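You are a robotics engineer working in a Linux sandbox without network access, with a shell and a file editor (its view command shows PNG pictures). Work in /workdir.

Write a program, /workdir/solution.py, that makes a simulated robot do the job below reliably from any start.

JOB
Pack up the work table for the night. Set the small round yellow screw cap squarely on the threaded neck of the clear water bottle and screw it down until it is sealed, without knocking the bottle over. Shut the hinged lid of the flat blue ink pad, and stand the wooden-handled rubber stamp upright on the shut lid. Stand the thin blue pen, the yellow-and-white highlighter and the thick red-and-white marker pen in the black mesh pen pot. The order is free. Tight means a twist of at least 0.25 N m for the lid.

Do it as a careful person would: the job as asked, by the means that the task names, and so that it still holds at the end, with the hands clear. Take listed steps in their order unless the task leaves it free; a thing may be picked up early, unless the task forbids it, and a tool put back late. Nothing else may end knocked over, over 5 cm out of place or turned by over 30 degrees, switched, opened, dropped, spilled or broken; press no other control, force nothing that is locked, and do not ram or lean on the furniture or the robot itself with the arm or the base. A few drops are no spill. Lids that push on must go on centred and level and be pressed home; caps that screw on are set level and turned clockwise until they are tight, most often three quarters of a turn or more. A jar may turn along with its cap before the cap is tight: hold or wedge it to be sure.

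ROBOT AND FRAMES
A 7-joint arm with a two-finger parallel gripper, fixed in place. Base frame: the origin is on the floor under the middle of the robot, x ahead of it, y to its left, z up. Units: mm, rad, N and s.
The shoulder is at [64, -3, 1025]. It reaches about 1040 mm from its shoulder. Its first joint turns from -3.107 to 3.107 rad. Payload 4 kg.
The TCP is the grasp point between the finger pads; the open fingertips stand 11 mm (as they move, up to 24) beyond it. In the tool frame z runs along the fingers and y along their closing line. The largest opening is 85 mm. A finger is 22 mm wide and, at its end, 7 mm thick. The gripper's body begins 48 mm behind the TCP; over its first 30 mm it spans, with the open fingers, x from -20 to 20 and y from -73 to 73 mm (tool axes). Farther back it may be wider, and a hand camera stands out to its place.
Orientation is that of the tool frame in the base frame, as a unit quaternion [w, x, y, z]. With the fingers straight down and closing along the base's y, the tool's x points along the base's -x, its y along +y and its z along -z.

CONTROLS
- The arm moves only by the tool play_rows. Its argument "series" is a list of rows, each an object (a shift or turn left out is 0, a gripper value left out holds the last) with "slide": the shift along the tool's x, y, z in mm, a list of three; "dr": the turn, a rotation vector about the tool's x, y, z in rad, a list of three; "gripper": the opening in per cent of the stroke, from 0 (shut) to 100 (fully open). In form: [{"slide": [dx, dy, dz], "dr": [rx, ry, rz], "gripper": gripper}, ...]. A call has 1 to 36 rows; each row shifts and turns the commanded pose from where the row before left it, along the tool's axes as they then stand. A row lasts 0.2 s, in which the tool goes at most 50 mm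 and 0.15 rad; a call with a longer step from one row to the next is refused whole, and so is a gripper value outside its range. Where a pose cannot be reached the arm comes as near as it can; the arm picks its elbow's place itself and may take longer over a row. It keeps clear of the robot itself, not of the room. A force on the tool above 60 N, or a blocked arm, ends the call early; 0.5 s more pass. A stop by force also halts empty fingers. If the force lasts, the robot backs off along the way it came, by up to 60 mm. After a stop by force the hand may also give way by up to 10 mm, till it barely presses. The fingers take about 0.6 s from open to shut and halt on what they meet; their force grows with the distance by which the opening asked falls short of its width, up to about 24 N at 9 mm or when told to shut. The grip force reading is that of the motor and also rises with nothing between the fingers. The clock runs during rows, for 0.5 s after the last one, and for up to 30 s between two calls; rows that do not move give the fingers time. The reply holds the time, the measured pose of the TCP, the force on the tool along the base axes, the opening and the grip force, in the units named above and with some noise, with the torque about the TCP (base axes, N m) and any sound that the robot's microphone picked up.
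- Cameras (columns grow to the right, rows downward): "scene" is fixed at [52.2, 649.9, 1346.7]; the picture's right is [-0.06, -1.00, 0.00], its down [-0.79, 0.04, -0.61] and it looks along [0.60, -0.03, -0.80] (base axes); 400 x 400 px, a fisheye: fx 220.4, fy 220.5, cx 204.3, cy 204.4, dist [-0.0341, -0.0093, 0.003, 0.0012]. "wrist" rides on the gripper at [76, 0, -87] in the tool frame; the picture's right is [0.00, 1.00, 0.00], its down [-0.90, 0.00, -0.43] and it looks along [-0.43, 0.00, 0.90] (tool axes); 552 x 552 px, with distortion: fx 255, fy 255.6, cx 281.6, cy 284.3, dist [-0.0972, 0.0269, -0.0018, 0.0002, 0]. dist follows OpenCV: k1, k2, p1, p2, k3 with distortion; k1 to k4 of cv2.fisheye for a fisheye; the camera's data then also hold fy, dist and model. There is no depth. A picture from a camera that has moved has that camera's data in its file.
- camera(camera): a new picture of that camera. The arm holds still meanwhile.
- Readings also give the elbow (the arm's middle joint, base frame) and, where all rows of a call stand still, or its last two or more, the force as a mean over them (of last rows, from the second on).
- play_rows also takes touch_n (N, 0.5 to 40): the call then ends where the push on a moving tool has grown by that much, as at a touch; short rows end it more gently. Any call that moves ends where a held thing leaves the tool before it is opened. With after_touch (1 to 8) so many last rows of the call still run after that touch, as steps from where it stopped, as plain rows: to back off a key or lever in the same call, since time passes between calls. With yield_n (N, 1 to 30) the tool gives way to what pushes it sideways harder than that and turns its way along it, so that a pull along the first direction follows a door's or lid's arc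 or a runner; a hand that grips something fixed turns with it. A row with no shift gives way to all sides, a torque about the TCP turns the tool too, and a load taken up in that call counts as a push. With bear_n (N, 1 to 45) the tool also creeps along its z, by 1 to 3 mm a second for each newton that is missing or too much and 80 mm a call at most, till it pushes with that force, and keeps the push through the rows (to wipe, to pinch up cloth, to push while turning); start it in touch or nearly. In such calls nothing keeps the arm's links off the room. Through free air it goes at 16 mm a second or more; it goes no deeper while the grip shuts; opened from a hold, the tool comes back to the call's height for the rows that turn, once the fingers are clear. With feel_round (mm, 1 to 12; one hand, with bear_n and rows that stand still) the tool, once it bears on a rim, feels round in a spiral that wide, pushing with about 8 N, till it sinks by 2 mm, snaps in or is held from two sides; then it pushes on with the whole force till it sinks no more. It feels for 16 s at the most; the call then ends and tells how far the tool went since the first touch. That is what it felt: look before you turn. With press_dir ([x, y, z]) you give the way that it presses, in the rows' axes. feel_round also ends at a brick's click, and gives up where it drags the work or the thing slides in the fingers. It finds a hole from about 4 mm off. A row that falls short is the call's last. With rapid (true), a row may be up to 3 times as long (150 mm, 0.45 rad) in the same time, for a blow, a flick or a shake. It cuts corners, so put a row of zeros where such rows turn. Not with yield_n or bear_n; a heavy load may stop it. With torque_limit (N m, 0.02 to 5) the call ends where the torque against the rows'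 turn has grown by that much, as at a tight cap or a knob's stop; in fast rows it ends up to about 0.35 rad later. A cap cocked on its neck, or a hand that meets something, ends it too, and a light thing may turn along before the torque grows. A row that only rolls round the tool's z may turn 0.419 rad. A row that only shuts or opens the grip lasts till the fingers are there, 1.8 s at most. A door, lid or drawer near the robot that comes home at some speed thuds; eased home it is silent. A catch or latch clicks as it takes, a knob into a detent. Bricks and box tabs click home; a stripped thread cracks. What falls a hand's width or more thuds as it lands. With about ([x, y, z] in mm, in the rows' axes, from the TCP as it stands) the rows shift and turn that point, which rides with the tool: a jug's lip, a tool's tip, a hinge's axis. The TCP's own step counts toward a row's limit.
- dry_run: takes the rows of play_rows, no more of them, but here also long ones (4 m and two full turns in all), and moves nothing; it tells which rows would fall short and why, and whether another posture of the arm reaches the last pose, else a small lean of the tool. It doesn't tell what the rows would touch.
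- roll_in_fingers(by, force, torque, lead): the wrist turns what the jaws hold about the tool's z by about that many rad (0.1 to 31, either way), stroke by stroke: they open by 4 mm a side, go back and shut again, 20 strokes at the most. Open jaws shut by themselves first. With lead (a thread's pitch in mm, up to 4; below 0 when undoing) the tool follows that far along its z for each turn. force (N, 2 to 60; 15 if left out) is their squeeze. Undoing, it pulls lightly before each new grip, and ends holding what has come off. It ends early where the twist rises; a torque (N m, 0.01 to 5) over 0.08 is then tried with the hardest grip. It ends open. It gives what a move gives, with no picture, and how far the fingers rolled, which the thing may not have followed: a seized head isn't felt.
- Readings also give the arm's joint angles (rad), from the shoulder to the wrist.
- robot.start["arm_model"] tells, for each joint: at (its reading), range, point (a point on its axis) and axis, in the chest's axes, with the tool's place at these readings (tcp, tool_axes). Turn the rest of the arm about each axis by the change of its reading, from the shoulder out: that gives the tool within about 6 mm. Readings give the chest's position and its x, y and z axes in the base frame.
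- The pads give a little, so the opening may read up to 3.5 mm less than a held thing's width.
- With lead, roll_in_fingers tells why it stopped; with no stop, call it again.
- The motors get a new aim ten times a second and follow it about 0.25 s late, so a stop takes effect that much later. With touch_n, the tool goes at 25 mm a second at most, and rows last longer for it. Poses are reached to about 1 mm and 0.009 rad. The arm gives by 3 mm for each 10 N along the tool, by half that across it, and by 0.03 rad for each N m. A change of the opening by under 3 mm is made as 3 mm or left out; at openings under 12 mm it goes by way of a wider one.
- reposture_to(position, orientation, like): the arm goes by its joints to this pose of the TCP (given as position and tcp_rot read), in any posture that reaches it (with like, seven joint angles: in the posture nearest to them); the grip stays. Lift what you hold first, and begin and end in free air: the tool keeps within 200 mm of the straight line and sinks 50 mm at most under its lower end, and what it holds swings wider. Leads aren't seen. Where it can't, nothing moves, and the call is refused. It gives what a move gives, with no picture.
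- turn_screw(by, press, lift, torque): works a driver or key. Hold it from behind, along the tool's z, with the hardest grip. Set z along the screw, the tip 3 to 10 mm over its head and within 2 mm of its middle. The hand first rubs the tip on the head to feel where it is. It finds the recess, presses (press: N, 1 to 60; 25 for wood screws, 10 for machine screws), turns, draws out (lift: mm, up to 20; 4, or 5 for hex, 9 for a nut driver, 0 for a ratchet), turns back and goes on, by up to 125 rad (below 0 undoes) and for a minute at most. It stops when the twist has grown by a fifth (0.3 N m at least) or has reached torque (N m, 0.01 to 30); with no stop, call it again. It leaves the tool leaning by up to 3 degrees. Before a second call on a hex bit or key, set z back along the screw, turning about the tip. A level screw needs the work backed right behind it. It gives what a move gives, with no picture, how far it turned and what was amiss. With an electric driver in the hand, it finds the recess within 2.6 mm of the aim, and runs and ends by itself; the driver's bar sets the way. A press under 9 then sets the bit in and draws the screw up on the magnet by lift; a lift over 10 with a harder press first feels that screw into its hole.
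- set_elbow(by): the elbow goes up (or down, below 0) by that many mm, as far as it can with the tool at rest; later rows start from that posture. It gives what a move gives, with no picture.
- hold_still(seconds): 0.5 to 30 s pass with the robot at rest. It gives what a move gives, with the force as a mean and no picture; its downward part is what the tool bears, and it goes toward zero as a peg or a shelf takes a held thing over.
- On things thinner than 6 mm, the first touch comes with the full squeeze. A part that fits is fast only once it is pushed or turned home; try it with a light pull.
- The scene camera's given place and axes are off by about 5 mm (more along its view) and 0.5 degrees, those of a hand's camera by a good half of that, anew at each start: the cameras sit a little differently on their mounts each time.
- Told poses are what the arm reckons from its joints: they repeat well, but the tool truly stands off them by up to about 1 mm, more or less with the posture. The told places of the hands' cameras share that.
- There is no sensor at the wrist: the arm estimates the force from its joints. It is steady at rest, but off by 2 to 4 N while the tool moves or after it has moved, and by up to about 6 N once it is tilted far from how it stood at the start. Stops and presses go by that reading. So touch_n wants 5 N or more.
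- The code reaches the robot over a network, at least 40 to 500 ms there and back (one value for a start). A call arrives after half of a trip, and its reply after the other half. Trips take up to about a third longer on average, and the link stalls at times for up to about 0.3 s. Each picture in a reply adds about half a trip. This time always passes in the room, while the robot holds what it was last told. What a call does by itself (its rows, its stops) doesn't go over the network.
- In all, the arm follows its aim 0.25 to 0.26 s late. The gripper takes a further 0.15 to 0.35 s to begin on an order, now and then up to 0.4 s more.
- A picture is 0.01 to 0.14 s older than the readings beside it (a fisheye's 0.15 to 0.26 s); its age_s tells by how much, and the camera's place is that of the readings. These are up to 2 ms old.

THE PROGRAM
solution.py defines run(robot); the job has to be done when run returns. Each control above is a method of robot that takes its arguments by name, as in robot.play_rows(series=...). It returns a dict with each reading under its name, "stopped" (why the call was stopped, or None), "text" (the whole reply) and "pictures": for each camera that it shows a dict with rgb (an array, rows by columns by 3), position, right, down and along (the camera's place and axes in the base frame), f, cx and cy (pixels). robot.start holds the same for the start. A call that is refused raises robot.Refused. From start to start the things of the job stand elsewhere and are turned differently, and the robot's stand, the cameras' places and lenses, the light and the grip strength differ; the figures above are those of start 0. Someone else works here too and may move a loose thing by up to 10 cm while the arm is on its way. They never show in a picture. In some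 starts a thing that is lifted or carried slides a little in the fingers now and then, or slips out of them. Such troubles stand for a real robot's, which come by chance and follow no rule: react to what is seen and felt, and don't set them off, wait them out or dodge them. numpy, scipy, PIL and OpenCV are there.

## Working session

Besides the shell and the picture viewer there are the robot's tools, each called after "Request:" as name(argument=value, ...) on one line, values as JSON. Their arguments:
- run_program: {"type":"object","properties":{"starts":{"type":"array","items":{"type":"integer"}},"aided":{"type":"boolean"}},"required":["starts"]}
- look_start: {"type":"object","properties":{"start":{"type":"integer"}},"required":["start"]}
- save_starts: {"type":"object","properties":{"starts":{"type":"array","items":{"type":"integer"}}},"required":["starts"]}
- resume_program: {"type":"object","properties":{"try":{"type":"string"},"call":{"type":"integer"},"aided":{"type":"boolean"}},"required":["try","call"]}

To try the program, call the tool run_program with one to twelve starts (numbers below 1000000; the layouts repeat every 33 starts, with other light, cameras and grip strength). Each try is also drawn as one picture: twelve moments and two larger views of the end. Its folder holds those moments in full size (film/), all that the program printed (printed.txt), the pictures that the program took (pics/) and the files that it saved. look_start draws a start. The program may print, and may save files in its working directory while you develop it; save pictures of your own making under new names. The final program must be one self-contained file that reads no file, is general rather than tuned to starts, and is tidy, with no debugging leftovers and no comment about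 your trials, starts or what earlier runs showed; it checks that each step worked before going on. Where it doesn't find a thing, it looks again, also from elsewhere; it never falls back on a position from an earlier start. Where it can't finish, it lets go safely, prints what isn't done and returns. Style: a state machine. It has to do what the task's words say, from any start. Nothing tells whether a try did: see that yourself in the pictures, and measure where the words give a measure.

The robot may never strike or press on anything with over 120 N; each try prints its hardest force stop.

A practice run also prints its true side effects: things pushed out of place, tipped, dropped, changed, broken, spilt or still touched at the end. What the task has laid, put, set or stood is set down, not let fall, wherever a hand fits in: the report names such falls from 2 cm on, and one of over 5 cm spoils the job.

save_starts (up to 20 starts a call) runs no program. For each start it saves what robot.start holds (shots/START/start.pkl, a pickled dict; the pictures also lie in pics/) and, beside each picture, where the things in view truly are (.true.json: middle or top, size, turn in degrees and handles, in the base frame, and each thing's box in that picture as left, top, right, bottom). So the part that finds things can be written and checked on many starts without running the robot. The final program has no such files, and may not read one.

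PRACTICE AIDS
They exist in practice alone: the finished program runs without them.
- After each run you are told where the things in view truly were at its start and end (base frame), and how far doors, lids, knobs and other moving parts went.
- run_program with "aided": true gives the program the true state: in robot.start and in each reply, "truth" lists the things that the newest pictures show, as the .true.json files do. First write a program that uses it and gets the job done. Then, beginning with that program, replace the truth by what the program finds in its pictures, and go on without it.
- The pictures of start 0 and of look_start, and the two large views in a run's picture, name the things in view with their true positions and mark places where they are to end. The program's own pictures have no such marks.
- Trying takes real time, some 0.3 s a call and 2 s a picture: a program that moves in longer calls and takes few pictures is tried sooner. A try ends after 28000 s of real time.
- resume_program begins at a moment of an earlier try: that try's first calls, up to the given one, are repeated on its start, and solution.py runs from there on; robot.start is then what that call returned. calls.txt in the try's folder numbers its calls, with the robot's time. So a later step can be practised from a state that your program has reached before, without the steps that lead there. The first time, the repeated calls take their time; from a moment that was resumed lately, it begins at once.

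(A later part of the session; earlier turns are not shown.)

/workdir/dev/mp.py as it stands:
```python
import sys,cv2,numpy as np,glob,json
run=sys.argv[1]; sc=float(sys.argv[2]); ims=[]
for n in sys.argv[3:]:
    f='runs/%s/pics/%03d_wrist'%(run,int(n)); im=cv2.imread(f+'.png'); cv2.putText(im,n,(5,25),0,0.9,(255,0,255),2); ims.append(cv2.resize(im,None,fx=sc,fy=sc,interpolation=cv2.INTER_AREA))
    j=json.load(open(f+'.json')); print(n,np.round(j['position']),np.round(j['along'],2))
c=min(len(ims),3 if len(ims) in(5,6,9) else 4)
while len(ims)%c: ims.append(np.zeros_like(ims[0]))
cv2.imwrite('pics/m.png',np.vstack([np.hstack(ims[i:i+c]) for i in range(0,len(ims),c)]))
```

Request:
run_program(starts=[346,347,348,349,350,351,352,353,354,355,391,397])

```text
start 346: the program ran to its end; ended at 498 s after 285 calls; force stops 0; side effects: none; picture: runs/080_start346/film.png
truly, at the start (base frame, mm): water bottle middle [551.0, 269.0, 886.0], turned -18.0 degrees; ink pad lid middle [401.0, 358.0, 822.0], turned to 110.0 degrees (shut 0.0, open 180.0); rubber stamp middle [512.0, 356.0, 817.0], turned 84.0 degrees; ink pad middle [373.0, 404.0, 786.0], turned -148.0 degrees; pen middle [453.0, -188.0, 785.0], turned 97.0 degrees; pen pot middle [616.0, 86.0, 829.0], turned 89.0 degrees; highlighter middle [490.0, -47.0, 788.0], turned 0.0 degrees; marker pen middle [391.0, -101.0, 789.0], turned 0.0 degrees; marker pen cap middle [392.0, -49.0, 789.0], turned 0.0 degrees; highlighter cap middle [491.0, 0.0, 788.0], turned 0.0 degrees
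truly, at the end (base frame, mm): water bottle middle [546.0, 270.0, 886.0], turned 174.0 degrees; ink pad lid middle [373.0, 404.0, 794.0], turned to -0.0 degrees (shut 0.0, open 180.0); rubber stamp middle [372.0, 406.0, 833.0], turned -175.0 degrees; ink pad middle [373.0, 404.0, 786.0], turned -148.0 degrees; pen middle [611.0, 89.0, 844.0], turned 143.0 degrees; pen pot middle [616.0, 86.0, 829.0], turned 89.0 degrees; highlighter middle [601.0, 75.0, 851.0], turned 103.0 degrees; marker pen middle [625.0, 103.0, 843.0], turned 33.0 degrees; marker pen cap middle [625.0, 103.0, 896.0], turned 33.0 degrees; highlighter cap middle [601.0, 75.0, 804.0], turned 103.0 degrees; kitchen scale tare button middle [594.0, -175.0, 799.0], slid to -0.0 (shut 0.0, open 2.0); kitchen scale middle [680.0, -120.0, 789.0], turned -90.0 degrees; middle table drawer middle [498.0, 25.0, 657.0], slid to 0.0 (shut 0.0, open 330.0); spray bottle middle [880.0, -50.0, 915.0], turned -70.0 degrees; index card middle [605.0, -300.0, 780.0], turned -85.0 degrees; pencil middle [865.0, 110.0, 784.0], turned -81.0 degrees
truly, parts that move: ink pad lid turns from 0 (shut) to 180 (open) degrees: 110 at the start, -0 to 110 on the way, -0 at the end; poetry book cover turns from 0 (shut) to 180 (open) degrees: -0 at the start, -0 to -0 on the way, -0 at the end; desk fan vanes turns from 0 (shut) to 180 (open) degrees: -0 at the start, -0 to -0 on the way, -0 at the end; spray bottle trigger turns from 0 (shut) to 20 (open) degrees: -0 at the start, -0 to -0 on the way, -0 at the end; left table drawer slides from 0 (shut) to 330 (open) mm: 0 at the start, 0 to 0 on the way, 0 at the end; middle table drawer slides from 0 (shut) to 330 (open) mm: 0 at the start, 0 to 0 on the way, 0 at the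 end; kitchen scale tare button slides from 0 (shut) to 2 (open) mm: -0 at the start, -0 to -0 on the way, -0 at the end; right table drawer slides from 0 (shut) to 330 (open) mm: 0 at the start, 0 to 0 on the way, 0 at the end
The cap is tight: it holds a twist of 0.39 N m.

start 347: the program ran to its end; ended at 498 s after 289 calls; force stops 0; side effects: none; picture: runs/080_start347/film.png
truly, at the start (base frame, mm): water bottle middle [619.0, 124.0, 886.0], turned 138.0 degrees; ink pad lid middle [532.0, 561.0, 822.0], turned to 110.0 degrees (shut 0.0, open 180.0); rubber stamp middle [517.0, 367.0, 817.0], turned 179.0 degrees; ink pad middle [489.0, 594.0, 786.0], turned -127.0 degrees; pen middle [413.0, 112.0, 785.0], turned 127.0 degrees; pen pot middle [794.0, 145.0, 829.0], turned 149.0 degrees; highlighter middle [540.0, -47.0, 788.0], turned 0.0 degrees; marker pen middle [441.0, -101.0, 789.0], turned 0.0 degrees
truly, at the end (base frame, mm): water bottle middle [618.0, 124.0, 886.0], turned -32.0 degrees; ink pad lid middle [490.0, 595.0, 794.0], turned to -0.0 degrees (shut 0.0, open 180.0); rubber stamp middle [489.0, 596.0, 833.0], turned -142.0 degrees; pen middle [799.0, 145.0, 843.0], turned 163.0 degrees; pen pot middle [794.0, 145.0, 829.0], turned 149.0 degrees; highlighter middle [797.0, 127.0, 851.0], turned 82.0 degrees; marker pen middle [804.0, 162.0, 843.0], turned 31.0 degrees; lid middle [618.0, 124.0, 990.0], turned 179.0 degrees; marker pen cap middle [804.0, 162.0, 896.0], turned 31.0 degrees; spray bottle trigger middle [917.0, -16.0, 1005.0], turned to -0.0 degrees (shut 0.0, open 20.0); highlighter cap middle [797.0, 127.0, 804.0], turned 82.0 degrees; spray bottle middle [930.0, -50.0, 915.0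], turned -70.0 degrees; kitchen scale middle [730.0, -120.0, 789.0], turned -90.0 degrees; pencil middle [915.0, 110.0, 784.0], turned -81.0 degrees; sponge middle [925.0, 285.0, 796.0]; desk fan speed dial middle [1045.0, 150.0, 827.0], turned to 0.0 degrees (shut 0.0, open 120.0)
truly, parts that move: ink pad lid turns from 0 (shut) to 180 (open) degrees: 110 at the start, -0 to 110 on the way, -0 at the end; poetry book cover turns from 0 (shut) to 180 (open) degrees: -0 at the start, -0 to -0 on the way, -0 at the end; spray bottle trigger turns from 0 (shut) to 20 (open) degrees: -0 at the start, -0 to -0 on the way, -0 at the end; left table drawer slides from 0 (shut) to 330 (open) mm: 0 at the start, 0 to 0 on the way, 0 at the end; middle table drawer slides from 0 (shut) to 330 (open) mm: 0 at the start, 0 to 0 on the way, 0 at the end; kitchen scale tare button slides from 0 (shut) to 2 (open) mm: -0 at the start, -0 to -0 on the way, -0 at the end; desk fan vanes turns from 0 (shut) to 180 (open) degrees: -0 at the start, -0 to -0 on the way, -0 at the end; desk fan speed dial turns from 0 (shut) to 120 (open) degrees: 0 at the start, 0 to 0 on the way, 0 at the end
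Trouble with standing the marker pen in the pot: it slipped out of the fingers.
The cap is tight: it holds a twist of 0.33 N m.

start 348: the program ran to its end; ended at 490 s after 264 calls; force stops 0; side effects: none; picture: runs/080_start348/film.png
truly, at the start (base frame, mm): water bottle middle [629.0, 115.0, 886.0], turned 95.0 degrees; ink pad lid middle [510.0, 396.0, 822.0], turned to 110.0 degrees (shut 0.0, open 180.0); rubber stamp middle [813.0, 253.0, 817.0], turned 101.0 degrees; ink pad middle [520.0, 343.0, 786.0], turned 10.0 degrees; pen middle [478.0, 107.0, 785.0], turned 142.0 degrees; pen pot middle [799.0, 132.0, 829.0], turned -16.0 degrees; highlighter middle [540.0, -97.0, 788.0], turned 0.0 degrees; marker pen middle [441.0, -151.0, 789.0], turned 0.0 degrees
truly, at the end (base frame, mm): water bottle middle [628.0, 114.0, 886.0], turned -74.0 degrees; ink pad lid middle [521.0, 343.0, 794.0], turned to -0.0 degrees (shut 0.0, open 180.0); rubber stamp middle [520.0, 344.0, 833.0], turned 123.0 degrees; ink pad middle [521.0, 343.0, 786.0], turned 10.0 degrees; pen middle [792.0, 145.0, 845.0], turned 48.0 degrees; pen pot middle [799.0, 132.0, 829.0], turned -16.0 degrees; highlighter middle [803.0, 116.0, 838.0], turned 37.0 degrees; marker pen middle [811.0, 146.0, 844.0], turned 36.0 degrees; highlighter cap middle [803.0, 116.0, 885.0], turned 37.0 degrees; lid middle [628.0, 114.0, 990.0], turned -119.0 degrees; marker pen cap middle [812.0, 146.0, 896.0], turned 36.0 degrees; spray bottle middle [930.0, -100.0, 915.0], turned -70.0 degrees; pencil middle [915.0, 60.0, 784.0], turned -81.0 degrees; kitchen scale middle [730.0, -170.0, 789.0], turned -90.0 degrees; sponge middle [925.0, 235.0, 796.0]; desk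 fan speed dial middle [1045.0, 100.0, 827.0], turned to 0.0 degrees (shut 0.0, open 120.0)
truly, parts that move: ink pad lid turns from 0 (shut) to 180 (open) degrees: 110 at the start, -0 to 110 on the way, -0 at the end; poetry book cover turns from 0 (shut) to 180 (open) degrees: -0 at the start, -0 to -0 on the way, -0 at the end; spray bottle trigger turns from 0 (shut) to 20 (open) degrees: -0 at the start, -0 to -0 on the way, -0 at the end; left table drawer slides from 0 (shut) to 330 (open) mm: 0 at the start, 0 to 0 on the way, 0 at the end; middle table drawer slides from 0 (shut) to 330 (open) mm: 0 at the start, 0 to 0 on the way, 0 at the end; desk fan vanes turns from 0 (shut) to 180 (open) degrees: -0 at the start, -0 to -0 on the way, -0 at the end; kitchen scale tare button slides from 0 (shut) to 2 (open) mm: -0 at the start, -0 to -0 on the way, -0 at the end; desk fan speed dial turns from 0 (shut) to 120 (open) degrees: 0 at the start, 0 to 0 on the way, 0 at the end
The cap is tight: it holds a twist of 0.28 N m.

start 349: the program ran to its end; ended at 957 s after 459 calls; force stops 0; side effects: none; picture: runs/080_start349/film.png
truly, at the start (base frame, mm): water bottle middle [537.0, 253.0, 886.0], turned 45.0 degrees; ink pad lid middle [343.0, 414.0, 822.0], turned to 110.0 degrees (shut 0.0, open 180.0); rubber stamp middle [500.0, 419.0, 817.0], turned -95.0 degrees; ink pad middle [362.0, 364.0, 786.0], turned 20.0 degrees; pen middle [374.0, 104.0, 785.0], turned -60.0 degrees; pen pot middle [542.0, 131.0, 829.0], turned 171.0 degrees; highlighter middle [491.0, 3.0, 788.0], turned 0.0 degrees; marker pen middle [391.0, -51.0, 789.0], turned 0.0 degrees; lid middle [460.0, 300.0, 786.0], turned -90.0 degrees
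truly, at the end (base frame, mm): water bottle middle [531.0, 254.0, 886.0], turned -121.0 degrees; ink pad lid middle [362.0, 364.0, 794.0], turned to -0.0 degrees (shut 0.0, open 180.0); rubber stamp middle [361.0, 364.0, 833.0], turned -24.0 degrees; ink pad middle [362.0, 364.0, 786.0], turned 20.0 degrees; pen middle [541.0, 139.0, 844.0], turned 28.0 degrees; pen pot middle [540.0, 129.0, 829.0], turned 174.0 degrees; highlighter middle [544.0, 110.0, 851.0], turned 105.0 degrees; marker pen middle [555.0, 126.0, 842.0], turned 39.0 degrees; marker pen cap middle [565.0, 108.0, 890.0], turned 39.0 degrees; highlighter cap middle [544.0, 110.0, 804.0], turned 105.0 degrees; lid middle [531.0, 254.0, 990.0], turned 59.0 degrees; kitchen scale middle [680.0, -70.0, 789.0], turned -90.0 degrees; middle table drawer middle [498.0, 75.0, 657.0], slid to 0.0 (shut 0.0, open 330.0); index card middle [605.0, -250.0, 780.0], turned -85.0 degrees; index card middle [705.0, -245.0, 780.0], turned -93.0 degrees; spray bottle middle [880.0, 0.0, 915.0], turned -70.0 degrees
truly, parts that move: ink pad lid turns from 0 (shut) to 180 (open) degrees: 110 at the start, -0 to 110 on the way, -0 at the end; poetry book cover turns from 0 (shut) to 180 (open) degrees: -0 at the start, -0 to -0 on the way, -0 at the end; desk fan vanes turns from 0 (shut) to 180 (open) degrees: -0 at the start, -0 to -0 on the way, -0 at the end; spray bottle trigger turns from 0 (shut) to 20 (open) degrees: -0 at the start, -0 to -0 on the way, -0 at the end; kitchen scale tare button slides from 0 (shut) to 2 (open) mm: -0 at the start, -0 to -0 on the way, -0 at the end; left table drawer slides from 0 (shut) to 330 (open) mm: 0 at the start, 0 to 0 on the way, 0 at the end; middle table drawer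 slides from 0 (shut) to 330 (open) mm: 0 at the start, 0 to 0 on the way, 0 at the end; right table drawer slides from 0 (shut) to 330 (open) mm: 0 at the start, 0 to 0 on the way, 0 at the end
Trouble with standing the stamp on the pad: it slipped out of the fingers.
Trouble with standing the stamp on the pad: it slipped out of the fingers.
The cap is tight: it holds a twist of 0.49 N m.

start 350: the program ran to its end; ended at 481 s after 258 calls; force stops 0; side effects: none; picture: runs/080_start350/film.png
truly, at the start (base frame, mm): water bottle middle [353.0, 96.0, 886.0], turned -156.0 degrees; ink pad lid middle [479.0, 462.0, 822.0], turned to 110.0 degrees (shut 0.0, open 180.0); rubber stamp middle [612.0, 74.0, 817.0], turned -140.0 degrees; ink pad middle [488.0, 515.0, 786.0], turned 170.0 degrees; pen middle [356.0, 180.0, 785.0], turned -171.0 degrees; pen pot middle [734.0, 149.0, 829.0], turned 151.0 degrees; highlighter middle [490.0, -47.0, 788.0], turned 0.0 degrees; marker pen middle [391.0, -101.0, 789.0], turned 0.0 degrees; marker pen cap middle [392.0, -49.0, 789.0], turned 0.0 degrees; highlighter cap middle [491.0, 0.0, 788.0], turned 0.0 degrees; kitchen scale tare button middle [594.0, -175.0, 799.0], slid to -0.0 (shut 0.0, open 2.0)
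truly, at the end (base frame, mm): water bottle middle [355.0, 100.0, 886.0], turned 35.0 degrees; ink pad lid middle [489.0, 516.0, 794.0], turned to -0.0 degrees (shut 0.0, open 180.0); rubber stamp middle [490.0, 518.0, 833.0], turned 59.0 degrees; ink pad middle [489.0, 516.0, 786.0], turned 170.0 degrees; pen middle [736.0, 173.0, 852.0], turned -59.0 degrees; pen pot middle [734.0, 149.0, 829.0], turned 151.0 degrees; highlighter middle [720.0, 148.0, 838.0], turned -83.0 degrees; marker pen middle [749.0, 138.0, 859.0], turned -18.0 degrees; highlighter cap middle [720.0, 148.0, 885.0], turned -83.0 degrees; marker pen cap middle [749.0, 138.0, 806.0], turned -18.0 degrees; spray bottle trigger middle [867.0, -16.0, 1005.0], turned to -0.0 degrees (shut 0.0, open 20.0); kitchen scale middle [680.0, -120.0, 789.0], turned -90.0 degrees; spray bottle middle [880.0, -50.0, 915.0], turned -70.0 degrees; pencil middle [865.0, 110.0, 784.0], turned -81.0 degrees; lid middle [355.0, 100.0, 990.0], turned -61.0 degrees; kitchen scale tare button middle [594.0, -175.0, 799.0], slid to -0.0 (shut 0.0, open 2.0)
truly, parts that move: ink pad lid turns from 0 (shut) to 180 (open) degrees: 110 at the start, -0 to 110 on the way, -0 at the end; kitchen scale tare button slides from 0 (shut) to 2 (open) mm: -0 at the start, -0 to -0 on the way, -0 at the end; poetry book cover turns from 0 (shut) to 180 (open) degrees: -0 at the start, -0 to -0 on the way, -0 at the end; spray bottle trigger turns from 0 (shut) to 20 (open) degrees: -0 at the start, -0 to -0 on the way, -0 at the end; desk fan vanes turns from 0 (shut) to 180 (open) degrees: -0 at the start, -0 to -0 on the way, -0 at the end; history book cover turns from 0 (shut) to 180 (open) degrees: -0 at the start, -0 to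 -0 on the way, -0 at the end; desk fan speed dial turns from 0 (shut) to 120 (open) degrees: 0 at the start, 0 to 0 on the way, 0 at the end; middle table drawer slides from 0 (shut) to 330 (open) mm: 0 at the start, 0 to 0 on the way, 0 at the end
The cap is tight: it holds a twist of 0.44 N m.

start 351: the program ran to its end; ended at 658 s after 327 calls; force stops 0; side effects: none; picture: runs/080_start351/film.png
truly, at the start (base frame, mm): water bottle middle [445.0, 180.0, 886.0], turned 83.0 degrees; ink pad lid middle [588.0, 305.0, 822.0], turned to 110.0 degrees (shut 0.0, open 180.0); rubber stamp middle [771.0, 259.0, 817.0], turned 27.0 degrees; ink pad middle [550.0, 343.0, 786.0], turned -135.0 degrees; pen middle [641.0, -24.0, 785.0], turned -83.0 degrees; pen pot middle [677.0, 126.0, 829.0], turned -146.0 degrees; highlighter middle [590.0, -47.0, 788.0], turned 0.0 degrees; marker pen middle [491.0, -101.0, 789.0], turned 0.0 degrees; marker pen cap middle [492.0, -49.0, 789.0], turned 0.0 degrees; highlighter cap middle [591.0, 0.0, 788.0], turned 0.0 degrees
truly, at the end (base frame, mm): water bottle middle [447.0, 179.0, 886.0], turned -86.0 degrees; ink pad lid middle [550.0, 343.0, 794.0], turned to -0.0 degrees (shut 0.0, open 180.0); rubber stamp middle [546.0, 341.0, 833.0], turned 127.0 degrees; ink pad middle [550.0, 343.0, 786.0], turned -135.0 degrees; pen middle [676.0, 150.0, 853.0], turned 42.0 degrees; pen pot middle [677.0, 126.0, 829.0], turned -146.0 degrees; highlighter middle [664.0, 115.0, 851.0], turned 102.0 degrees; marker pen middle [687.0, 142.0, 843.0], turned 38.0 degrees; marker pen cap middle [688.0, 142.0, 896.0], turned 38.0 degrees; lid middle [447.0, 179.0, 990.0], turned -163.0 degrees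; highlighter cap middle [664.0, 115.0, 804.0], turned 102.0 degrees; poetry book cover middle [780.0, 466.0, 811.0], turned to -0.0 degrees (shut 0.0, open 180.0); book middle [780.0, 462.0, 795.0], turned -90.0 degrees; middle table drawer middle [598.0, 25.0, 657.0], slid to 0.0 (shut 0.0, open 330.0); sponge middle [975.0, 285.0, 796.0]; pencil middle [965.0, 110.0, 784.0], turned -81.0 degrees
truly, parts that move: ink pad lid turns from 0 (shut) to 180 (open) degrees: 110 at the start, -0 to 110 on the way, -0 at the end; poetry book cover turns from 0 (shut) to 180 (open) degrees: -0 at the start, -0 to -0 on the way, -0 at the end; left table drawer slides from 0 (shut) to 330 (open) mm: 0 at the start, 0 to 0 on the way, 0 at the end; middle table drawer slides from 0 (shut) to 330 (open) mm: 0 at the start, 0 to 0 on the way, 0 at the end; kitchen scale tare button slides from 0 (shut) to 2 (open) mm: -0 at the start, -0 to -0 on the way, -0 at the end; right table drawer slides from 0 (shut) to 330 (open) mm: 0 at the start, 0 to 0 on the way, 0 at the end; spray bottle trigger turns from 0 (shut) to 20 (open) degrees: -0 at the start, -0 to -0 on the way, -0 at the end
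Trouble with standing the thin pen in the pot: a finger came down on something.
Trouble with standing the thin pen in the pot: it slipped out of the fingers.
The cap is tight: it holds a twist of 0.31 N m.

start 352: the program ran to its end; ended at 484 s after 270 calls; force stops 0; side effects: none; picture: runs/080_start352/film.png
truly, at the start (base frame, mm): water bottle middle [595.0, 141.0, 886.0], turned 27.0 degrees; ink pad lid middle [507.0, 464.0, 822.0], turned to 110.0 degrees (shut 0.0, open 180.0); rubber stamp middle [722.0, 321.0, 817.0], turned -143.0 degrees; ink pad middle [525.0, 414.0, 786.0], turned 20.0 degrees; pen middle [406.0, 237.0, 785.0], turned 83.0 degrees; pen pot middle [802.0, 152.0, 829.0], turned 31.0 degrees; highlighter middle [541.0, 3.0, 788.0], turned 0.0 degrees; marker pen middle [441.0, -51.0, 789.0], turned 0.0 degrees
truly, at the end (base frame, mm): water bottle middle [595.0, 143.0, 886.0], turned -145.0 degrees; ink pad lid middle [525.0, 414.0, 794.0], turned to -0.0 degrees (shut 0.0, open 180.0); rubber stamp middle [524.0, 415.0, 833.0], turned -23.0 degrees; ink pad middle [525.0, 414.0, 786.0], turned 20.0 degrees; pen middle [803.0, 161.0, 843.0], turned 17.0 degrees; pen pot middle [799.0, 151.0, 829.0], turned 33.0 degrees; highlighter middle [791.0, 133.0, 851.0], turned 85.0 degrees; marker pen middle [810.0, 142.0, 842.0], turned 42.0 degrees; marker pen cap middle [813.0, 122.0, 891.0], turned 42.0 degrees; lid middle [595.0, 143.0, 990.0], turned 36.0 degrees; highlighter cap middle [791.0, 133.0, 804.0], turned 85.0 degrees; kitchen scale middle [730.0, -70.0, 789.0], turned -90.0 degrees; spray bottle middle [930.0, 0.0, 915.0], turned -70.0 degrees; pencil middle [915.0, 160.0, 784.0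], turned -81.0 degrees; index card middle [755.0, -245.0, 780.0], turned -93.0 degrees; desk fan speed dial middle [1045.0, 200.0, 827.0], turned to 0.0 degrees (shut 0.0, open 120.0)
truly, parts that move: ink pad lid turns from 0 (shut) to 180 (open) degrees: 110 at the start, 0 to 110 on the way, -0 at the end; spray bottle trigger turns from 0 (shut) to 20 (open) degrees: -0 at the start, -0 to -0 on the way, -0 at the end; kitchen scale tare button slides from 0 (shut) to 2 (open) mm: -0 at the start, -0 to -0 on the way, -0 at the end; poetry book cover turns from 0 (shut) to 180 (open) degrees: -0 at the start, -0 to -0 on the way, -0 at the end; middle table drawer slides from 0 (shut) to 330 (open) mm: 0 at the start, 0 to 0 on the way, 0 at the end; desk fan vanes turns from 0 (shut) to 180 (open) degrees: -0 at the start, -0 to -0 on the way, -0 at the end; desk fan speed dial turns from 0 (shut) to 120 (open) degrees: 0 at the start, 0 to 0 on the way, 0 at the end
Trouble with standing the thin pen in the pot: the thin pen has moved.
The cap is tight: it holds a twist of 0.37 N m.

start 353: the program ran to its end; ended at 540 s after 288 calls; force stops 0; side effects: none; picture: runs/080_start353/film.png
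truly, at the start (base frame, mm): water bottle middle [624.0, 65.0, 886.0], turned 55.0 degrees; ink pad lid middle [449.0, 513.0, 822.0], turned to 110.0 degrees (shut 0.0, open 180.0); rubber stamp middle [523.0, 339.0, 817.0], turned -24.0 degrees; ink pad middle [459.0, 566.0, 786.0], turned 169.0 degrees; pen middle [436.0, 165.0, 785.0], turned -71.0 degrees; pen pot middle [585.0, 203.0, 829.0], turned 83.0 degrees; highlighter middle [540.0, -47.0, 788.0], turned 0.0 degrees; marker pen middle [441.0, -101.0, 789.0], turned 0.0 degrees; marker pen cap middle [442.0, -49.0, 789.0], turned 0.0 degrees; lid middle [510.0, 250.0, 786.0], turned -90.0 degrees; highlighter cap middle [541.0, 0.0, 788.0], turned 0.0 degrees
truly, at the end (base frame, mm): water bottle middle [619.0, 66.0, 886.0], turned -115.0 degrees; ink pad lid middle [460.0, 567.0, 794.0], turned to -0.0 degrees (shut 0.0, open 180.0); rubber stamp middle [459.0, 570.0, 833.0], turned 135.0 degrees; ink pad middle [460.0, 567.0, 786.0], turned 169.0 degrees; pen middle [590.0, 204.0, 842.0], turned -162.0 degrees; pen pot middle [585.0, 203.0, 829.0], turned 83.0 degrees; highlighter middle [594.0, 221.0, 851.0], turned -37.0 degrees; marker pen middle [596.0, 184.0, 843.0], turned -85.0 degrees; marker pen cap middle [596.0, 184.0, 896.0], turned -85.0 degrees; lid middle [619.0, 66.0, 990.0], turned -40.0 degrees; highlighter cap middle [594.0, 221.0, 804.0], turned -37.0 degrees; middle table drawer middle [548.0, 25.0, 657.0], slid to 0.0 (shut 0.0, open 330.0); kitchen scale tare button middle [644.0, -175.0, 799.0], slid to -0.0 (shut 0.0, open 2.0); kitchen scale middle [730.0, -120.0, 789.0], turned -90.0 degrees; poetry book cover middle [730.0, 466.0, 811.0], turned to -0.0 degrees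 (shut 0.0, open 180.0); book middle [730.0, 462.0, 795.0], turned -90.0 degrees
truly, parts that move: ink pad lid turns from 0 (shut) to 180 (open) degrees: 110 at the start, -0 to 110 on the way, -0 at the end; poetry book cover turns from 0 (shut) to 180 (open) degrees: -0 at the start, -0 to -0 on the way, -0 at the end; spray bottle trigger turns from 0 (shut) to 20 (open) degrees: -0 at the start, -0 to -0 on the way, -0 at the end; left table drawer slides from 0 (shut) to 330 (open) mm: 0 at the start, 0 to 0 on the way, 0 at the end; middle table drawer slides from 0 (shut) to 330 (open) mm: 0 at the start, 0 to 0 on the way, 0 at the end; kitchen scale tare button slides from 0 (shut) to 2 (open) mm: -0 at the start, -0 to -0 on the way, -0 at the end; right table drawer slides from 0 (shut) to 330 (open) mm: 0 at the start, 0 to 0 on the way, 0 at the end
The cap is tight: it holds a twist of 0.28 N m.

start 354: the program ran to its end; ended at 520 s after 269 calls; force stops 0; side effects: none; picture: runs/080_start354/film.png
truly, at the start (base frame, mm): water bottle middle [524.0, 78.0, 886.0], turned 116.0 degrees; ink pad lid middle [418.0, 476.0, 822.0], turned to 110.0 degrees (shut 0.0, open 180.0); rubber stamp middle [673.0, 336.0, 817.0], turned 30.0 degrees; ink pad middle [432.0, 424.0, 786.0], turned 16.0 degrees; pen middle [363.0, 69.0, 785.0], turned 91.0 degrees; pen pot middle [680.0, 94.0, 829.0], turned 21.0 degrees; highlighter middle [540.0, -47.0, 788.0], turned 0.0 degrees; marker pen middle [441.0, -101.0, 789.0], turned 0.0 degrees; marker pen cap middle [442.0, -49.0, 789.0], turned 0.0 degrees; highlighter cap middle [541.0, 0.0, 788.0], turned 0.0 degrees
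truly, at the end (base frame, mm): water bottle middle [526.0, 78.0, 886.0], turned -54.0 degrees; ink pad lid middle [432.0, 424.0, 794.0], turned to -0.0 degrees (shut 0.0, open 180.0); rubber stamp middle [433.0, 427.0, 833.0], turned -170.0 degrees; ink pad middle [432.0, 424.0, 786.0], turned 16.0 degrees; pen middle [672.0, 74.0, 850.0], turned -56.0 degrees; pen pot middle [673.0, 95.0, 829.0], turned 19.0 degrees; highlighter middle [662.0, 88.0, 848.0], turned -49.0 degrees; marker pen middle [685.0, 77.0, 859.0], turned -38.0 degrees; lid middle [526.0, 78.0, 990.0], turned -42.0 degrees; marker pen cap middle [684.0, 76.0, 806.0], turned -38.0 degrees; kitchen scale middle [730.0, -120.0, 789.0], turned -90.0 degrees; kitchen scale tare button middle [644.0, -175.0, 799.0], slid to -0.0 (shut 0.0, open 2.0); spray bottle trigger middle [917.0, -16.0, 1005.0], turned to -0.0 degrees (shut 0.0, open 20.0); middle table drawer middle [548.0, 25.0, 657.0], slid to 0.0 (shut 0.0, open 330.0); spray bottle middle [930.0, -50.0, 915.0], turned -70.0 degrees; index card middle [655.0, -300.0, 780.0], turned -85.0 degrees
truly, parts that move: ink pad lid turns from 0 (shut) to 180 (open) degrees: 110 at the start, -0 to 110 on the way, -0 at the end; poetry book cover turns from 0 (shut) to 180 (open) degrees: -0 at the start, -0 to -0 on the way, -0 at the end; spray bottle trigger turns from 0 (shut) to 20 (open) degrees: -0 at the start, -0 to -0 on the way, -0 at the end; middle table drawer slides from 0 (shut) to 330 (open) mm: 0 at the start, 0 to 0 on the way, 0 at the end; history book cover turns from 0 (shut) to 180 (open) degrees: -0 at the start, -0 to -0 on the way, -0 at the end; kitchen scale tare button slides from 0 (shut) to 2 (open) mm: -0 at the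 start, -0 to -0 on the way, -0 at the end; desk fan vanes turns from 0 (shut) to 180 (open) degrees: -0 at the start, -0 to -0 on the way, -0 at the end
The cap is tight: it holds a twist of 0.32 N m.

start 355: the program ran to its end; ended at 499 s after 261 calls; force stops 0; side effects: none; picture: runs/080_start355/film.png
truly, at the start (base frame, mm): water bottle middle [540.0, 187.0, 886.0], turned -117.0 degrees; ink pad lid middle [316.0, 677.0, 822.0], turned to 110.0 degrees (shut 0.0, open 180.0); rubber stamp middle [781.0, 247.0, 817.0], turned 19.0 degrees; ink pad middle [356.0, 641.0, 786.0], turned 48.0 degrees; pen middle [360.0, 206.0, 785.0], turned -41.0 degrees; pen pot middle [641.0, 308.0, 829.0], turned -81.0 degrees; highlighter middle [491.0, 3.0, 788.0], turned 0.0 degrees; marker pen middle [391.0, -51.0, 789.0], turned 0.0 degrees; lid middle [460.0, 300.0, 786.0], turned -90.0 degrees; highlighter cap middle [491.0, 50.0, 788.0], turned 0.0 degrees; marker pen cap middle [392.0, 1.0, 789.0], turned 0.0 degrees
truly, at the end (base frame, mm): water bottle middle [536.0, 185.0, 886.0], turned 73.0 degrees; ink pad lid middle [357.0, 642.0, 794.0], turned to -0.0 degrees (shut 0.0, open 180.0); rubber stamp middle [355.0, 645.0, 833.0], turned 158.0 degrees; pen middle [647.0, 309.0, 842.0], turned -151.0 degrees; pen pot middle [641.0, 308.0, 829.0], turned -81.0 degrees; highlighter middle [640.0, 326.0, 851.0], turned 4.0 degrees; marker pen middle [657.0, 295.0, 843.0], turned -68.0 degrees; marker pen cap middle [657.0, 295.0, 896.0], turned -68.0 degrees; lid middle [536.0, 185.0, 990.0], turned -162.0 degrees; highlighter cap middle [640.0, 326.0, 804.0], turned 4.0 degrees; poetry book cover middle [680.0,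 516.0, 811.0], turned to -0.0 degrees (shut 0.0, open 180.0); book middle [680.0, 512.0, 795.0], turned -90.0 degrees; book label middle [832.0, 500.0, 780.0], turned -90.0 degrees; sponge middle [875.0, 335.0, 796.0]; left table drawer middle [498.0, 595.0, 657.0], slid to 0.0 (shut 0.0, open 330.0); paste tub lid middle [915.0, 470.0, 826.0], turned -90.0 degrees
truly, parts that move: ink pad lid turns from 0 (shut) to 180 (open) degrees: 110 at the start, -0 to 110 on the way, -0 at the end; poetry book cover turns from 0 (shut) to 180 (open) degrees: -0 at the start, -0 to -0 on the way, -0 at the end; desk fan vanes turns from 0 (shut) to 180 (open) degrees: -0 at the start, -0 to -0 on the way, -0 at the end; spray bottle trigger turns from 0 (shut) to 20 (open) degrees: -0 at the start, -0 to -0 on the way, -0 at the end; kitchen scale tare button slides from 0 (shut) to 2 (open) mm: -0 at the start, -0 to -0 on the way, -0 at the end; left table drawer slides from 0 (shut) to 330 (open) mm: 0 at the start, 0 to 0 on the way, 0 at the end; desk fan speed dial turns from 0 (shut) to 120 (open) degrees: 0 at the start, 0 to 0 on the way, 0 at the end; middle table drawer slides from 0 (shut) to 330 (open) mm: 0 at the start, 0 to 0 on the way, 0 at the end
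The cap is tight: it holds a twist of 0.29 N m.

start 391: the program ran to its end; ended at 590 s after 336 calls; force stops 0; side effects: none; picture: runs/080_start391/film.png
truly, at the start (base frame, mm): water bottle middle [420.0, 140.0, 886.0], turned 111.0 degrees; ink pad lid middle [391.0, 505.0, 822.0], turned to 110.1 degrees (shut 0.0, open 180.0); rubber stamp middle [500.0, 441.0, 817.0], turned -142.0 degrees; ink pad middle [338.0, 495.0, 786.0], turned -80.0 degrees; pen middle [532.0, 46.0, 785.0], turned 1.0 degrees; pen pot middle [702.0, 118.0, 829.0], turned 171.0 degrees; highlighter middle [490.0, -47.0, 788.0], turned 0.0 degrees; marker pen middle [391.0, -101.0, 789.0], turned 0.0 degrees; marker pen cap middle [392.0, -49.0, 789.0], turned 0.0 degrees; highlighter cap middle [491.0, 0.0, 788.0], turned 0.0 degrees; lid middle [460.0, 250.0, 786.0], turned -90.0 degrees
truly, at the end (base frame, mm): water bottle middle [422.0, 141.0, 886.0], turned -59.0 degrees; ink pad lid middle [338.0, 495.0, 794.0], turned to -0.0 degrees (shut 0.0, open 180.0); rubber stamp middle [337.0, 495.0, 833.0], turned 50.0 degrees; pen middle [674.0, 125.0, 855.0], turned 13.0 degrees; pen pot middle [702.0, 119.0, 829.0], turned 171.0 degrees; highlighter middle [706.0, 99.0, 851.0], turned 82.0 degrees; marker pen middle [713.0, 134.0, 843.0], turned 36.0 degrees; marker pen cap middle [713.0, 134.0, 896.0], turned 36.0 degrees; highlighter cap middle [706.0, 99.0, 804.0], turned 82.0 degrees; lid middle [422.0, 141.0, 990.0], turned -41.0 degrees; kitchen scale middle [680.0, -120.0, 789.0], turned -90.0 degrees; kitchen scale tare button middle [594.0, -175.0, 799.0], slid to -0.0 (shut 0.0, open 2.0); spray bottle middle [880.0, -50.0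, 915.0], turned -70.0 degrees; pencil middle [865.0, 110.0, 784.0], turned -81.0 degrees; sponge middle [875.0, 285.0, 796.0]; index card middle [605.0, -300.0, 780.0], turned -85.0 degrees
truly, parts that move: ink pad lid turns from 0 (shut) to 180 (open) degrees: 110.1 at the start, 0 to 110.1 on the way, -0 at the end; poetry book cover turns from 0 (shut) to 180 (open) degrees: -0 at the start, -0 to -0 on the way, -0 at the end; desk fan vanes turns from 0 (shut) to 180 (open) degrees: -0 at the start, -0 to -0 on the way, -0 at the end; spray bottle trigger turns from 0 (shut) to 20 (open) degrees: -0 at the start, -0 to -0 on the way, -0 at the end; left table drawer slides from 0 (shut) to 330 (open) mm: 0 at the start, 0 to 0 on the way, 0 at the end; middle table drawer slides from 0 (shut) to 330 (open) mm: 0 at the start, 0 to 0 on the way, 0 at the end; kitchen scale tare button slides from 0 (shut) to 2 (open) mm: -0 at the start, -0 to -0 on the way, -0 at the end; desk fan speed dial turns from 0 (shut) to 120 (open) degrees: 0 at the start, 0 to 0 on the way, 0 at the end
Trouble with standing the stamp on the pad: it slipped out of the fingers.
Trouble with standing the stamp on the pad: it slipped out of the fingers.
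Trouble with standing the stamp on the pad: it slipped out of the fingers.
The cap is tight: it holds a twist of 0.31 N m.

start 397: the program ran to its end; ended at 482 s after 260 calls; force stops 0; side effects: none; picture: runs/080_start397/film.png
truly, at the start (base frame, mm): water bottle middle [455.0, 8.0, 886.0], turned 70.0 degrees; ink pad lid middle [545.0, 455.0, 822.0], turned to 110.0 degrees (shut 0.0, open 180.0); rubber stamp middle [691.0, 267.0, 817.0], turned -96.0 degrees; ink pad middle [496.0, 477.0, 786.0], turned -114.0 degrees; pen middle [582.0, 78.0, 785.0], turned 177.0 degrees; pen pot middle [757.0, 2.0, 829.0], turned 97.0 degrees; highlighter middle [590.0, -97.0, 788.0], turned 0.0 degrees; marker pen middle [491.0, -151.0, 789.0], turned 0.0 degrees; lid middle [560.0, 200.0, 786.0], turned -90.0 degrees
truly, at the end (base frame, mm): water bottle middle [452.0, 10.0, 886.0], turned -102.0 degrees; ink pad lid middle [497.0, 478.0, 794.0], turned to -0.0 degrees (shut 0.0, open 180.0); rubber stamp middle [496.0, 479.0, 833.0], turned -76.0 degrees; pen middle [727.0, -25.0, 854.0], turned 64.0 degrees; pen pot middle [748.0, -9.0, 829.0], turned 101.0 degrees; highlighter middle [750.0, 9.0, 838.0], turned -83.0 degrees; marker pen middle [758.0, -23.0, 859.0], turned -34.0 degrees; highlighter cap middle [750.0, 9.0, 885.0], turned -83.0 degrees; marker pen cap middle [758.0, -23.0, 806.0], turned -34.0 degrees; kitchen scale tare button middle [694.0, -225.0, 799.0], slid to -0.0 (shut 0.0, open 2.0); lid middle [452.0, 10.0, 990.0], turned 178.0 degrees; kitchen scale middle [780.0, -170.0, 789.0], turned -90.0 degrees; middle table drawer middle [598.0, -25.0, 657.0], slid to 0.0 (shut 0.0, open 330.0); index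 card middle [705.0, -350.0, 780.0], turned -85.0 degrees; spray bottle middle [980.0, -100.0, 915.0], turned -70.0 degrees; index card middle [805.0, -345.0, 780.0], turned -93.0 degrees
truly, parts that move: ink pad lid turns from 0 (shut) to 180 (open) degrees: 110 at the start, -0 to 110 on the way, -0 at the end; poetry book cover turns from 0 (shut) to 180 (open) degrees: -0 at the start, -0 to -0 on the way, -0 at the end; kitchen scale tare button slides from 0 (shut) to 2 (open) mm: -0 at the start, -0 to -0 on the way, -0 at the end; middle table drawer slides from 0 (shut) to 330 (open) mm: 0 at the start, 0 to 0 on the way, 0 at the end; right table drawer slides from 0 (shut) to 330 (open) mm: 0 at the start, 0 to 0 on the way, 0 at the end; spray bottle trigger turns from 0 (shut) to 20 (open) degrees: -0 at the start, -0 to -0 on the way, -0 at the end; desk fan vanes turns from 0 (shut) to 180 (open) degrees: -0 at the start, -0 to -0 on the way, -0 at the end; left table drawer slides from 0 (shut) to 330 (open) mm: 0 at the start, 0 to 0 on the way, 0 at the end
The cap is tight: it holds a twist of 0.35 N m.
```

```bash
cd /workdir && cmp solution.py bak/final_080.py && echo same && wc -l solution.py && ls runs | tail -15 && ls runs/080_start346
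```

```text
same
2128 solution.py
077_start364
078_start345
079_start345
080_start346
080_start347
080_start348
080_start349
080_start350
080_start351
080_start352
080_start353
080_start354
080_start355
080_start391
080_start397
calls.txt
film
film.png
pics
printed.txt
solution.py
```

View /workdir/runs/080_start346/film.png

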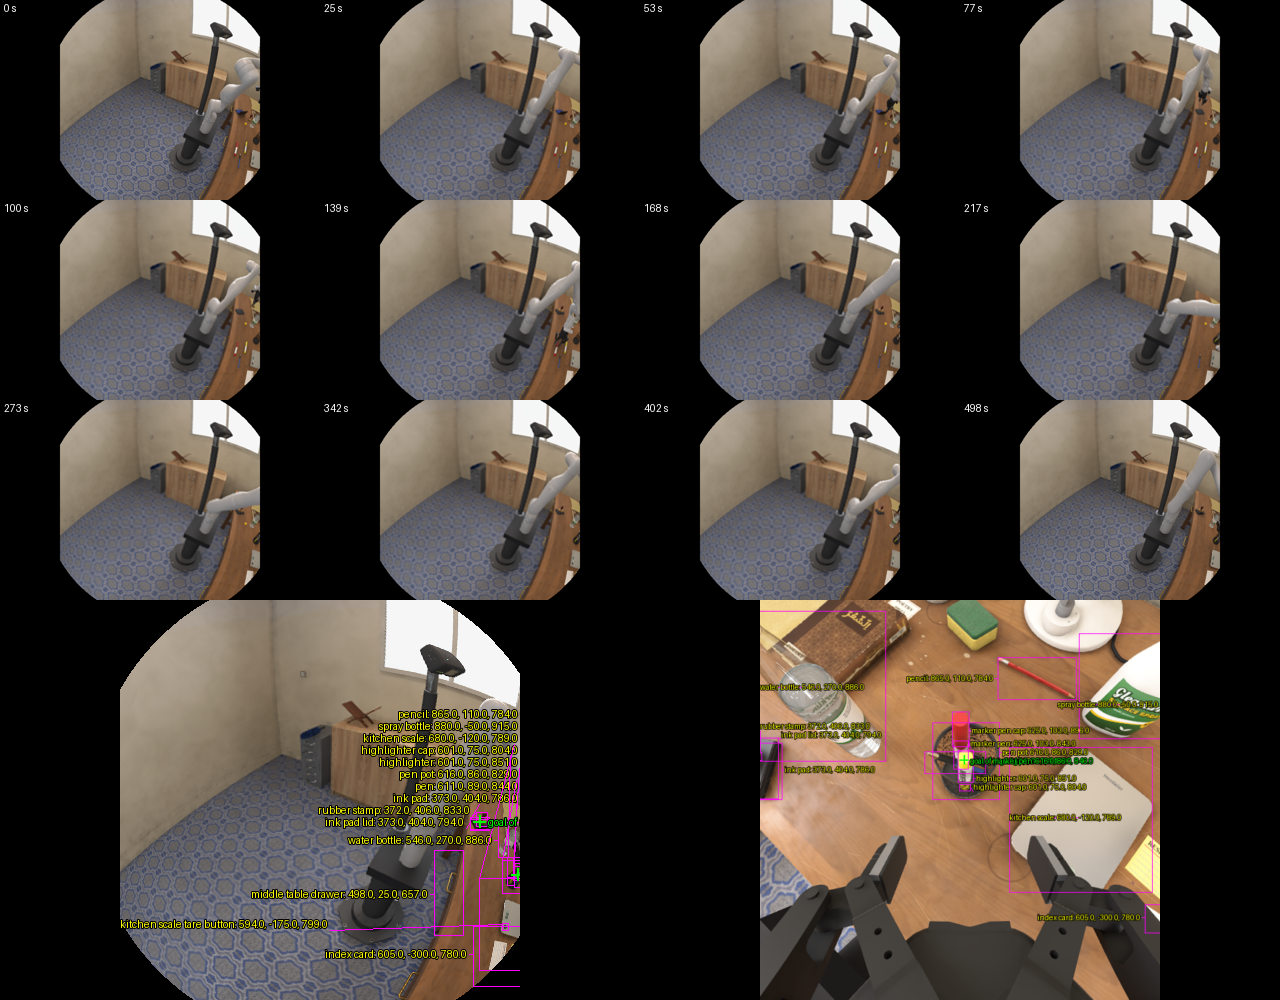

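```bash
cd /workdir && cat runs/080_start346/printed.txt | tail -30; ls runs/080_start346/pics | tail -24; tail -25 runs/080_start346/calls.txt | cut -c1-200
```

```text
The cap is tight: it holds a twist of 0.39 N m.
241_wrist.json
241_wrist.png
244_wrist.json
244_wrist.png
248_wrist.json
248_wrist.png
270_wrist.json
270_wrist.png
291_wrist.json
291_wrist.png
311_wrist.json
311_wrist.png
313_wrist.json
313_wrist.png
315_wrist.json
315_wrist.png
318_wrist.json
318_wrist.png
320_wrist.json
320_wrist.png
323_wrist.json
323_wrist.png
325_wrist.json
325_wrist.png
261 463.4 s play_rows
262 464.2 s play_rows
263 465.0 s play_rows
264 466.0 s play_rows
265 468.2 s play_rows
266 469.6 s play_rows
267 474.3 s play_rows
268 475.4 s play_rows
269 476.9 s play_rows
270 478.0 s hold_still
271 478.1 s camera
272 480.5 s reposture_to
273 480.6 s camera
274 483.1 s reposture_to
275 483.2 s camera
276 486.1 s reposture_to
277 487.6 s reposture_to
278 487.8 s camera
279 490.5 s reposture_to
280 490.7 s camera
281 493.0 s reposture_to
282 495.2 s reposture_to
283 495.3 s camera
284 498.2 s reposture_to
285 498.4 s camera
```

```bash
cd /workdir && python3 dev/mp.py runs/080_start346 0.8 311 313 315 318 320 323 && ls -la pics/m.png
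```

```text
[ WARN:0@0.016] global loadsave.cpp:275 findDecoder imread_('runs/runs/080_start346/pics/311_wrist.png'): can't open/read file: check file path/integrity
Traceback (most recent call last):
  File "/workdir/dev/mp.py", line 4, in <module>
    f='runs/%s/pics/%03d_wrist'%(run,int(n)); im=cv2.imread(f+'.png'); cv2.putText(im,n,(5,25),0,0.9,(255,0,255),2); ims.append(cv2.resize(im,None,fx=sc,fy=sc,interpolation=cv2.INTER_AREA))
                                                                                                                                ~~~~~~~~~~^^^^^^^^^^^^^^^^^^^^^^^^^^^^^^^^^^^^^^^^^^^^^^^^^^
cv2.error: OpenCV(4.12.0) /io/opencv/modules/imgproc/src/resize.cpp:4208: error: (-215:Assertion failed) !ssize.empty() in function 'resize'
```

```bash
cd /workdir && python3 dev/mp.py 080_start346 0.8 311 313 315 318 320 323 && ls -la pics/m.png
```

```text
311 [ 511.  339. 1178.] [ 0.2  -0.38 -0.9 ]
313 [ 544.  259. 1218.] [-0.04 -0.24 -0.97]
315 [ 528.  176. 1197.] [ 0.03  0.15 -0.99]
318 [ 378.  395. 1071.] [ 0.12 -0.21 -0.97]
320 [ 391.  299. 1047.] [-0.03  0.15 -0.99]
323 [ 608.   76. 1109.] [-0.13 -0.21 -0.97]
-rw-r--r-- 1 agent agent 1919586 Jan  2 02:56 pics/m.png
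```

View /workdir/pics/m.png

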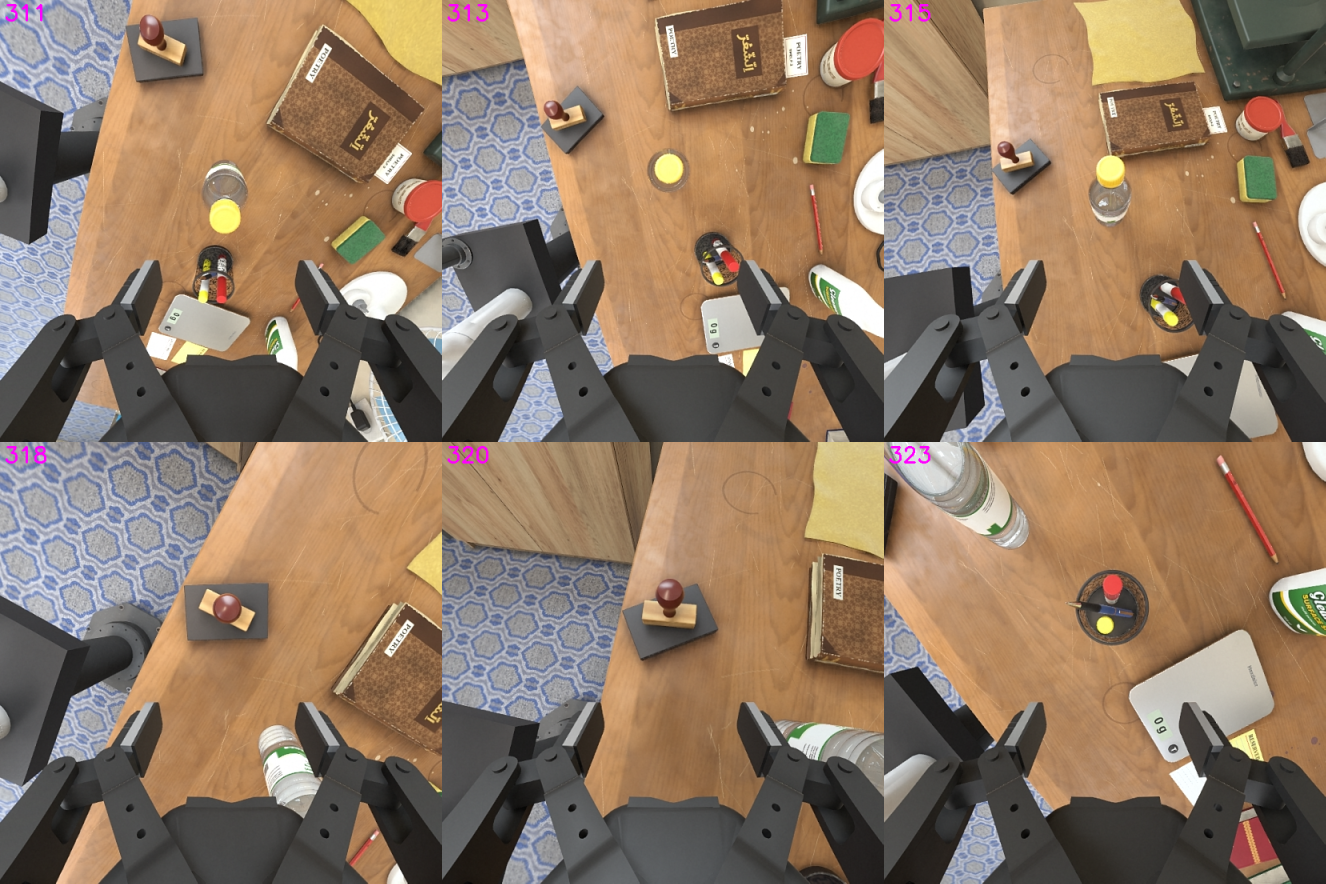

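```bash
cd /workdir && python3 - <<'E'
import cv2,glob,numpy as np
rows=[]
for s in (391,397):
    fs=sorted(glob.glob(f'runs/080_start{s}/pics/*_wrist.png'))[-3:]
    ims=[]
    for f in fs:
        im=cv2.imread(f); cv2.putText(im,f'{s} '+f.split('/')[-1][:3],(5,25),0,0.9,(255,0,255),2)
        ims.append(cv2.resize(im,None,fx=.85,fy=.85,interpolation=cv2.INTER_AREA))
    rows.append(np.hstack(ims))
cv2.imwrite('pics/ends.png',np.vstack(rows))
E
for d in runs/080_*; do echo "$d: $(tr '\n' '|' < $d/printed.txt | cut -c1-420)"; done; grep -nE "open\(|pickle|truth|imwrite|\.json|start [0-9]" solution.py | head
```

```text
runs/080_start346: The cap is tight: it holds a twist of 0.39 N m.|
runs/080_start347: Trouble with standing the marker pen in the pot: it slipped out of the fingers.|The cap is tight: it holds a twist of 0.33 N m.|
runs/080_start348: The cap is tight: it holds a twist of 0.28 N m.|
runs/080_start349: Trouble with standing the stamp on the pad: it slipped out of the fingers.|Trouble with standing the stamp on the pad: it slipped out of the fingers.|The cap is tight: it holds a twist of 0.49 N m.|
runs/080_start350: The cap is tight: it holds a twist of 0.44 N m.|
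runs/080_start351: Trouble with standing the thin pen in the pot: a finger came down on something.|Trouble with standing the thin pen in the pot: it slipped out of the fingers.|The cap is tight: it holds a twist of 0.31 N m.|
runs/080_start352: Trouble with standing the thin pen in the pot: the thin pen has moved.|The cap is tight: it holds a twist of 0.37 N m.|
runs/080_start353: The cap is tight: it holds a twist of 0.28 N m.|
runs/080_start354: The cap is tight: it holds a twist of 0.32 N m.|
runs/080_start355: The cap is tight: it holds a twist of 0.29 N m.|
runs/080_start391: Trouble with standing the stamp on the pad: it slipped out of the fingers.|Trouble with standing the stamp on the pad: it slipped out of the fingers.|Trouble with standing the stamp on the pad: it slipped out of the fingers.|The cap is tight: it holds a twist of 0.31 N m.|
runs/080_start397: The cap is tight: it holds a twist of 0.35 N m.|
```

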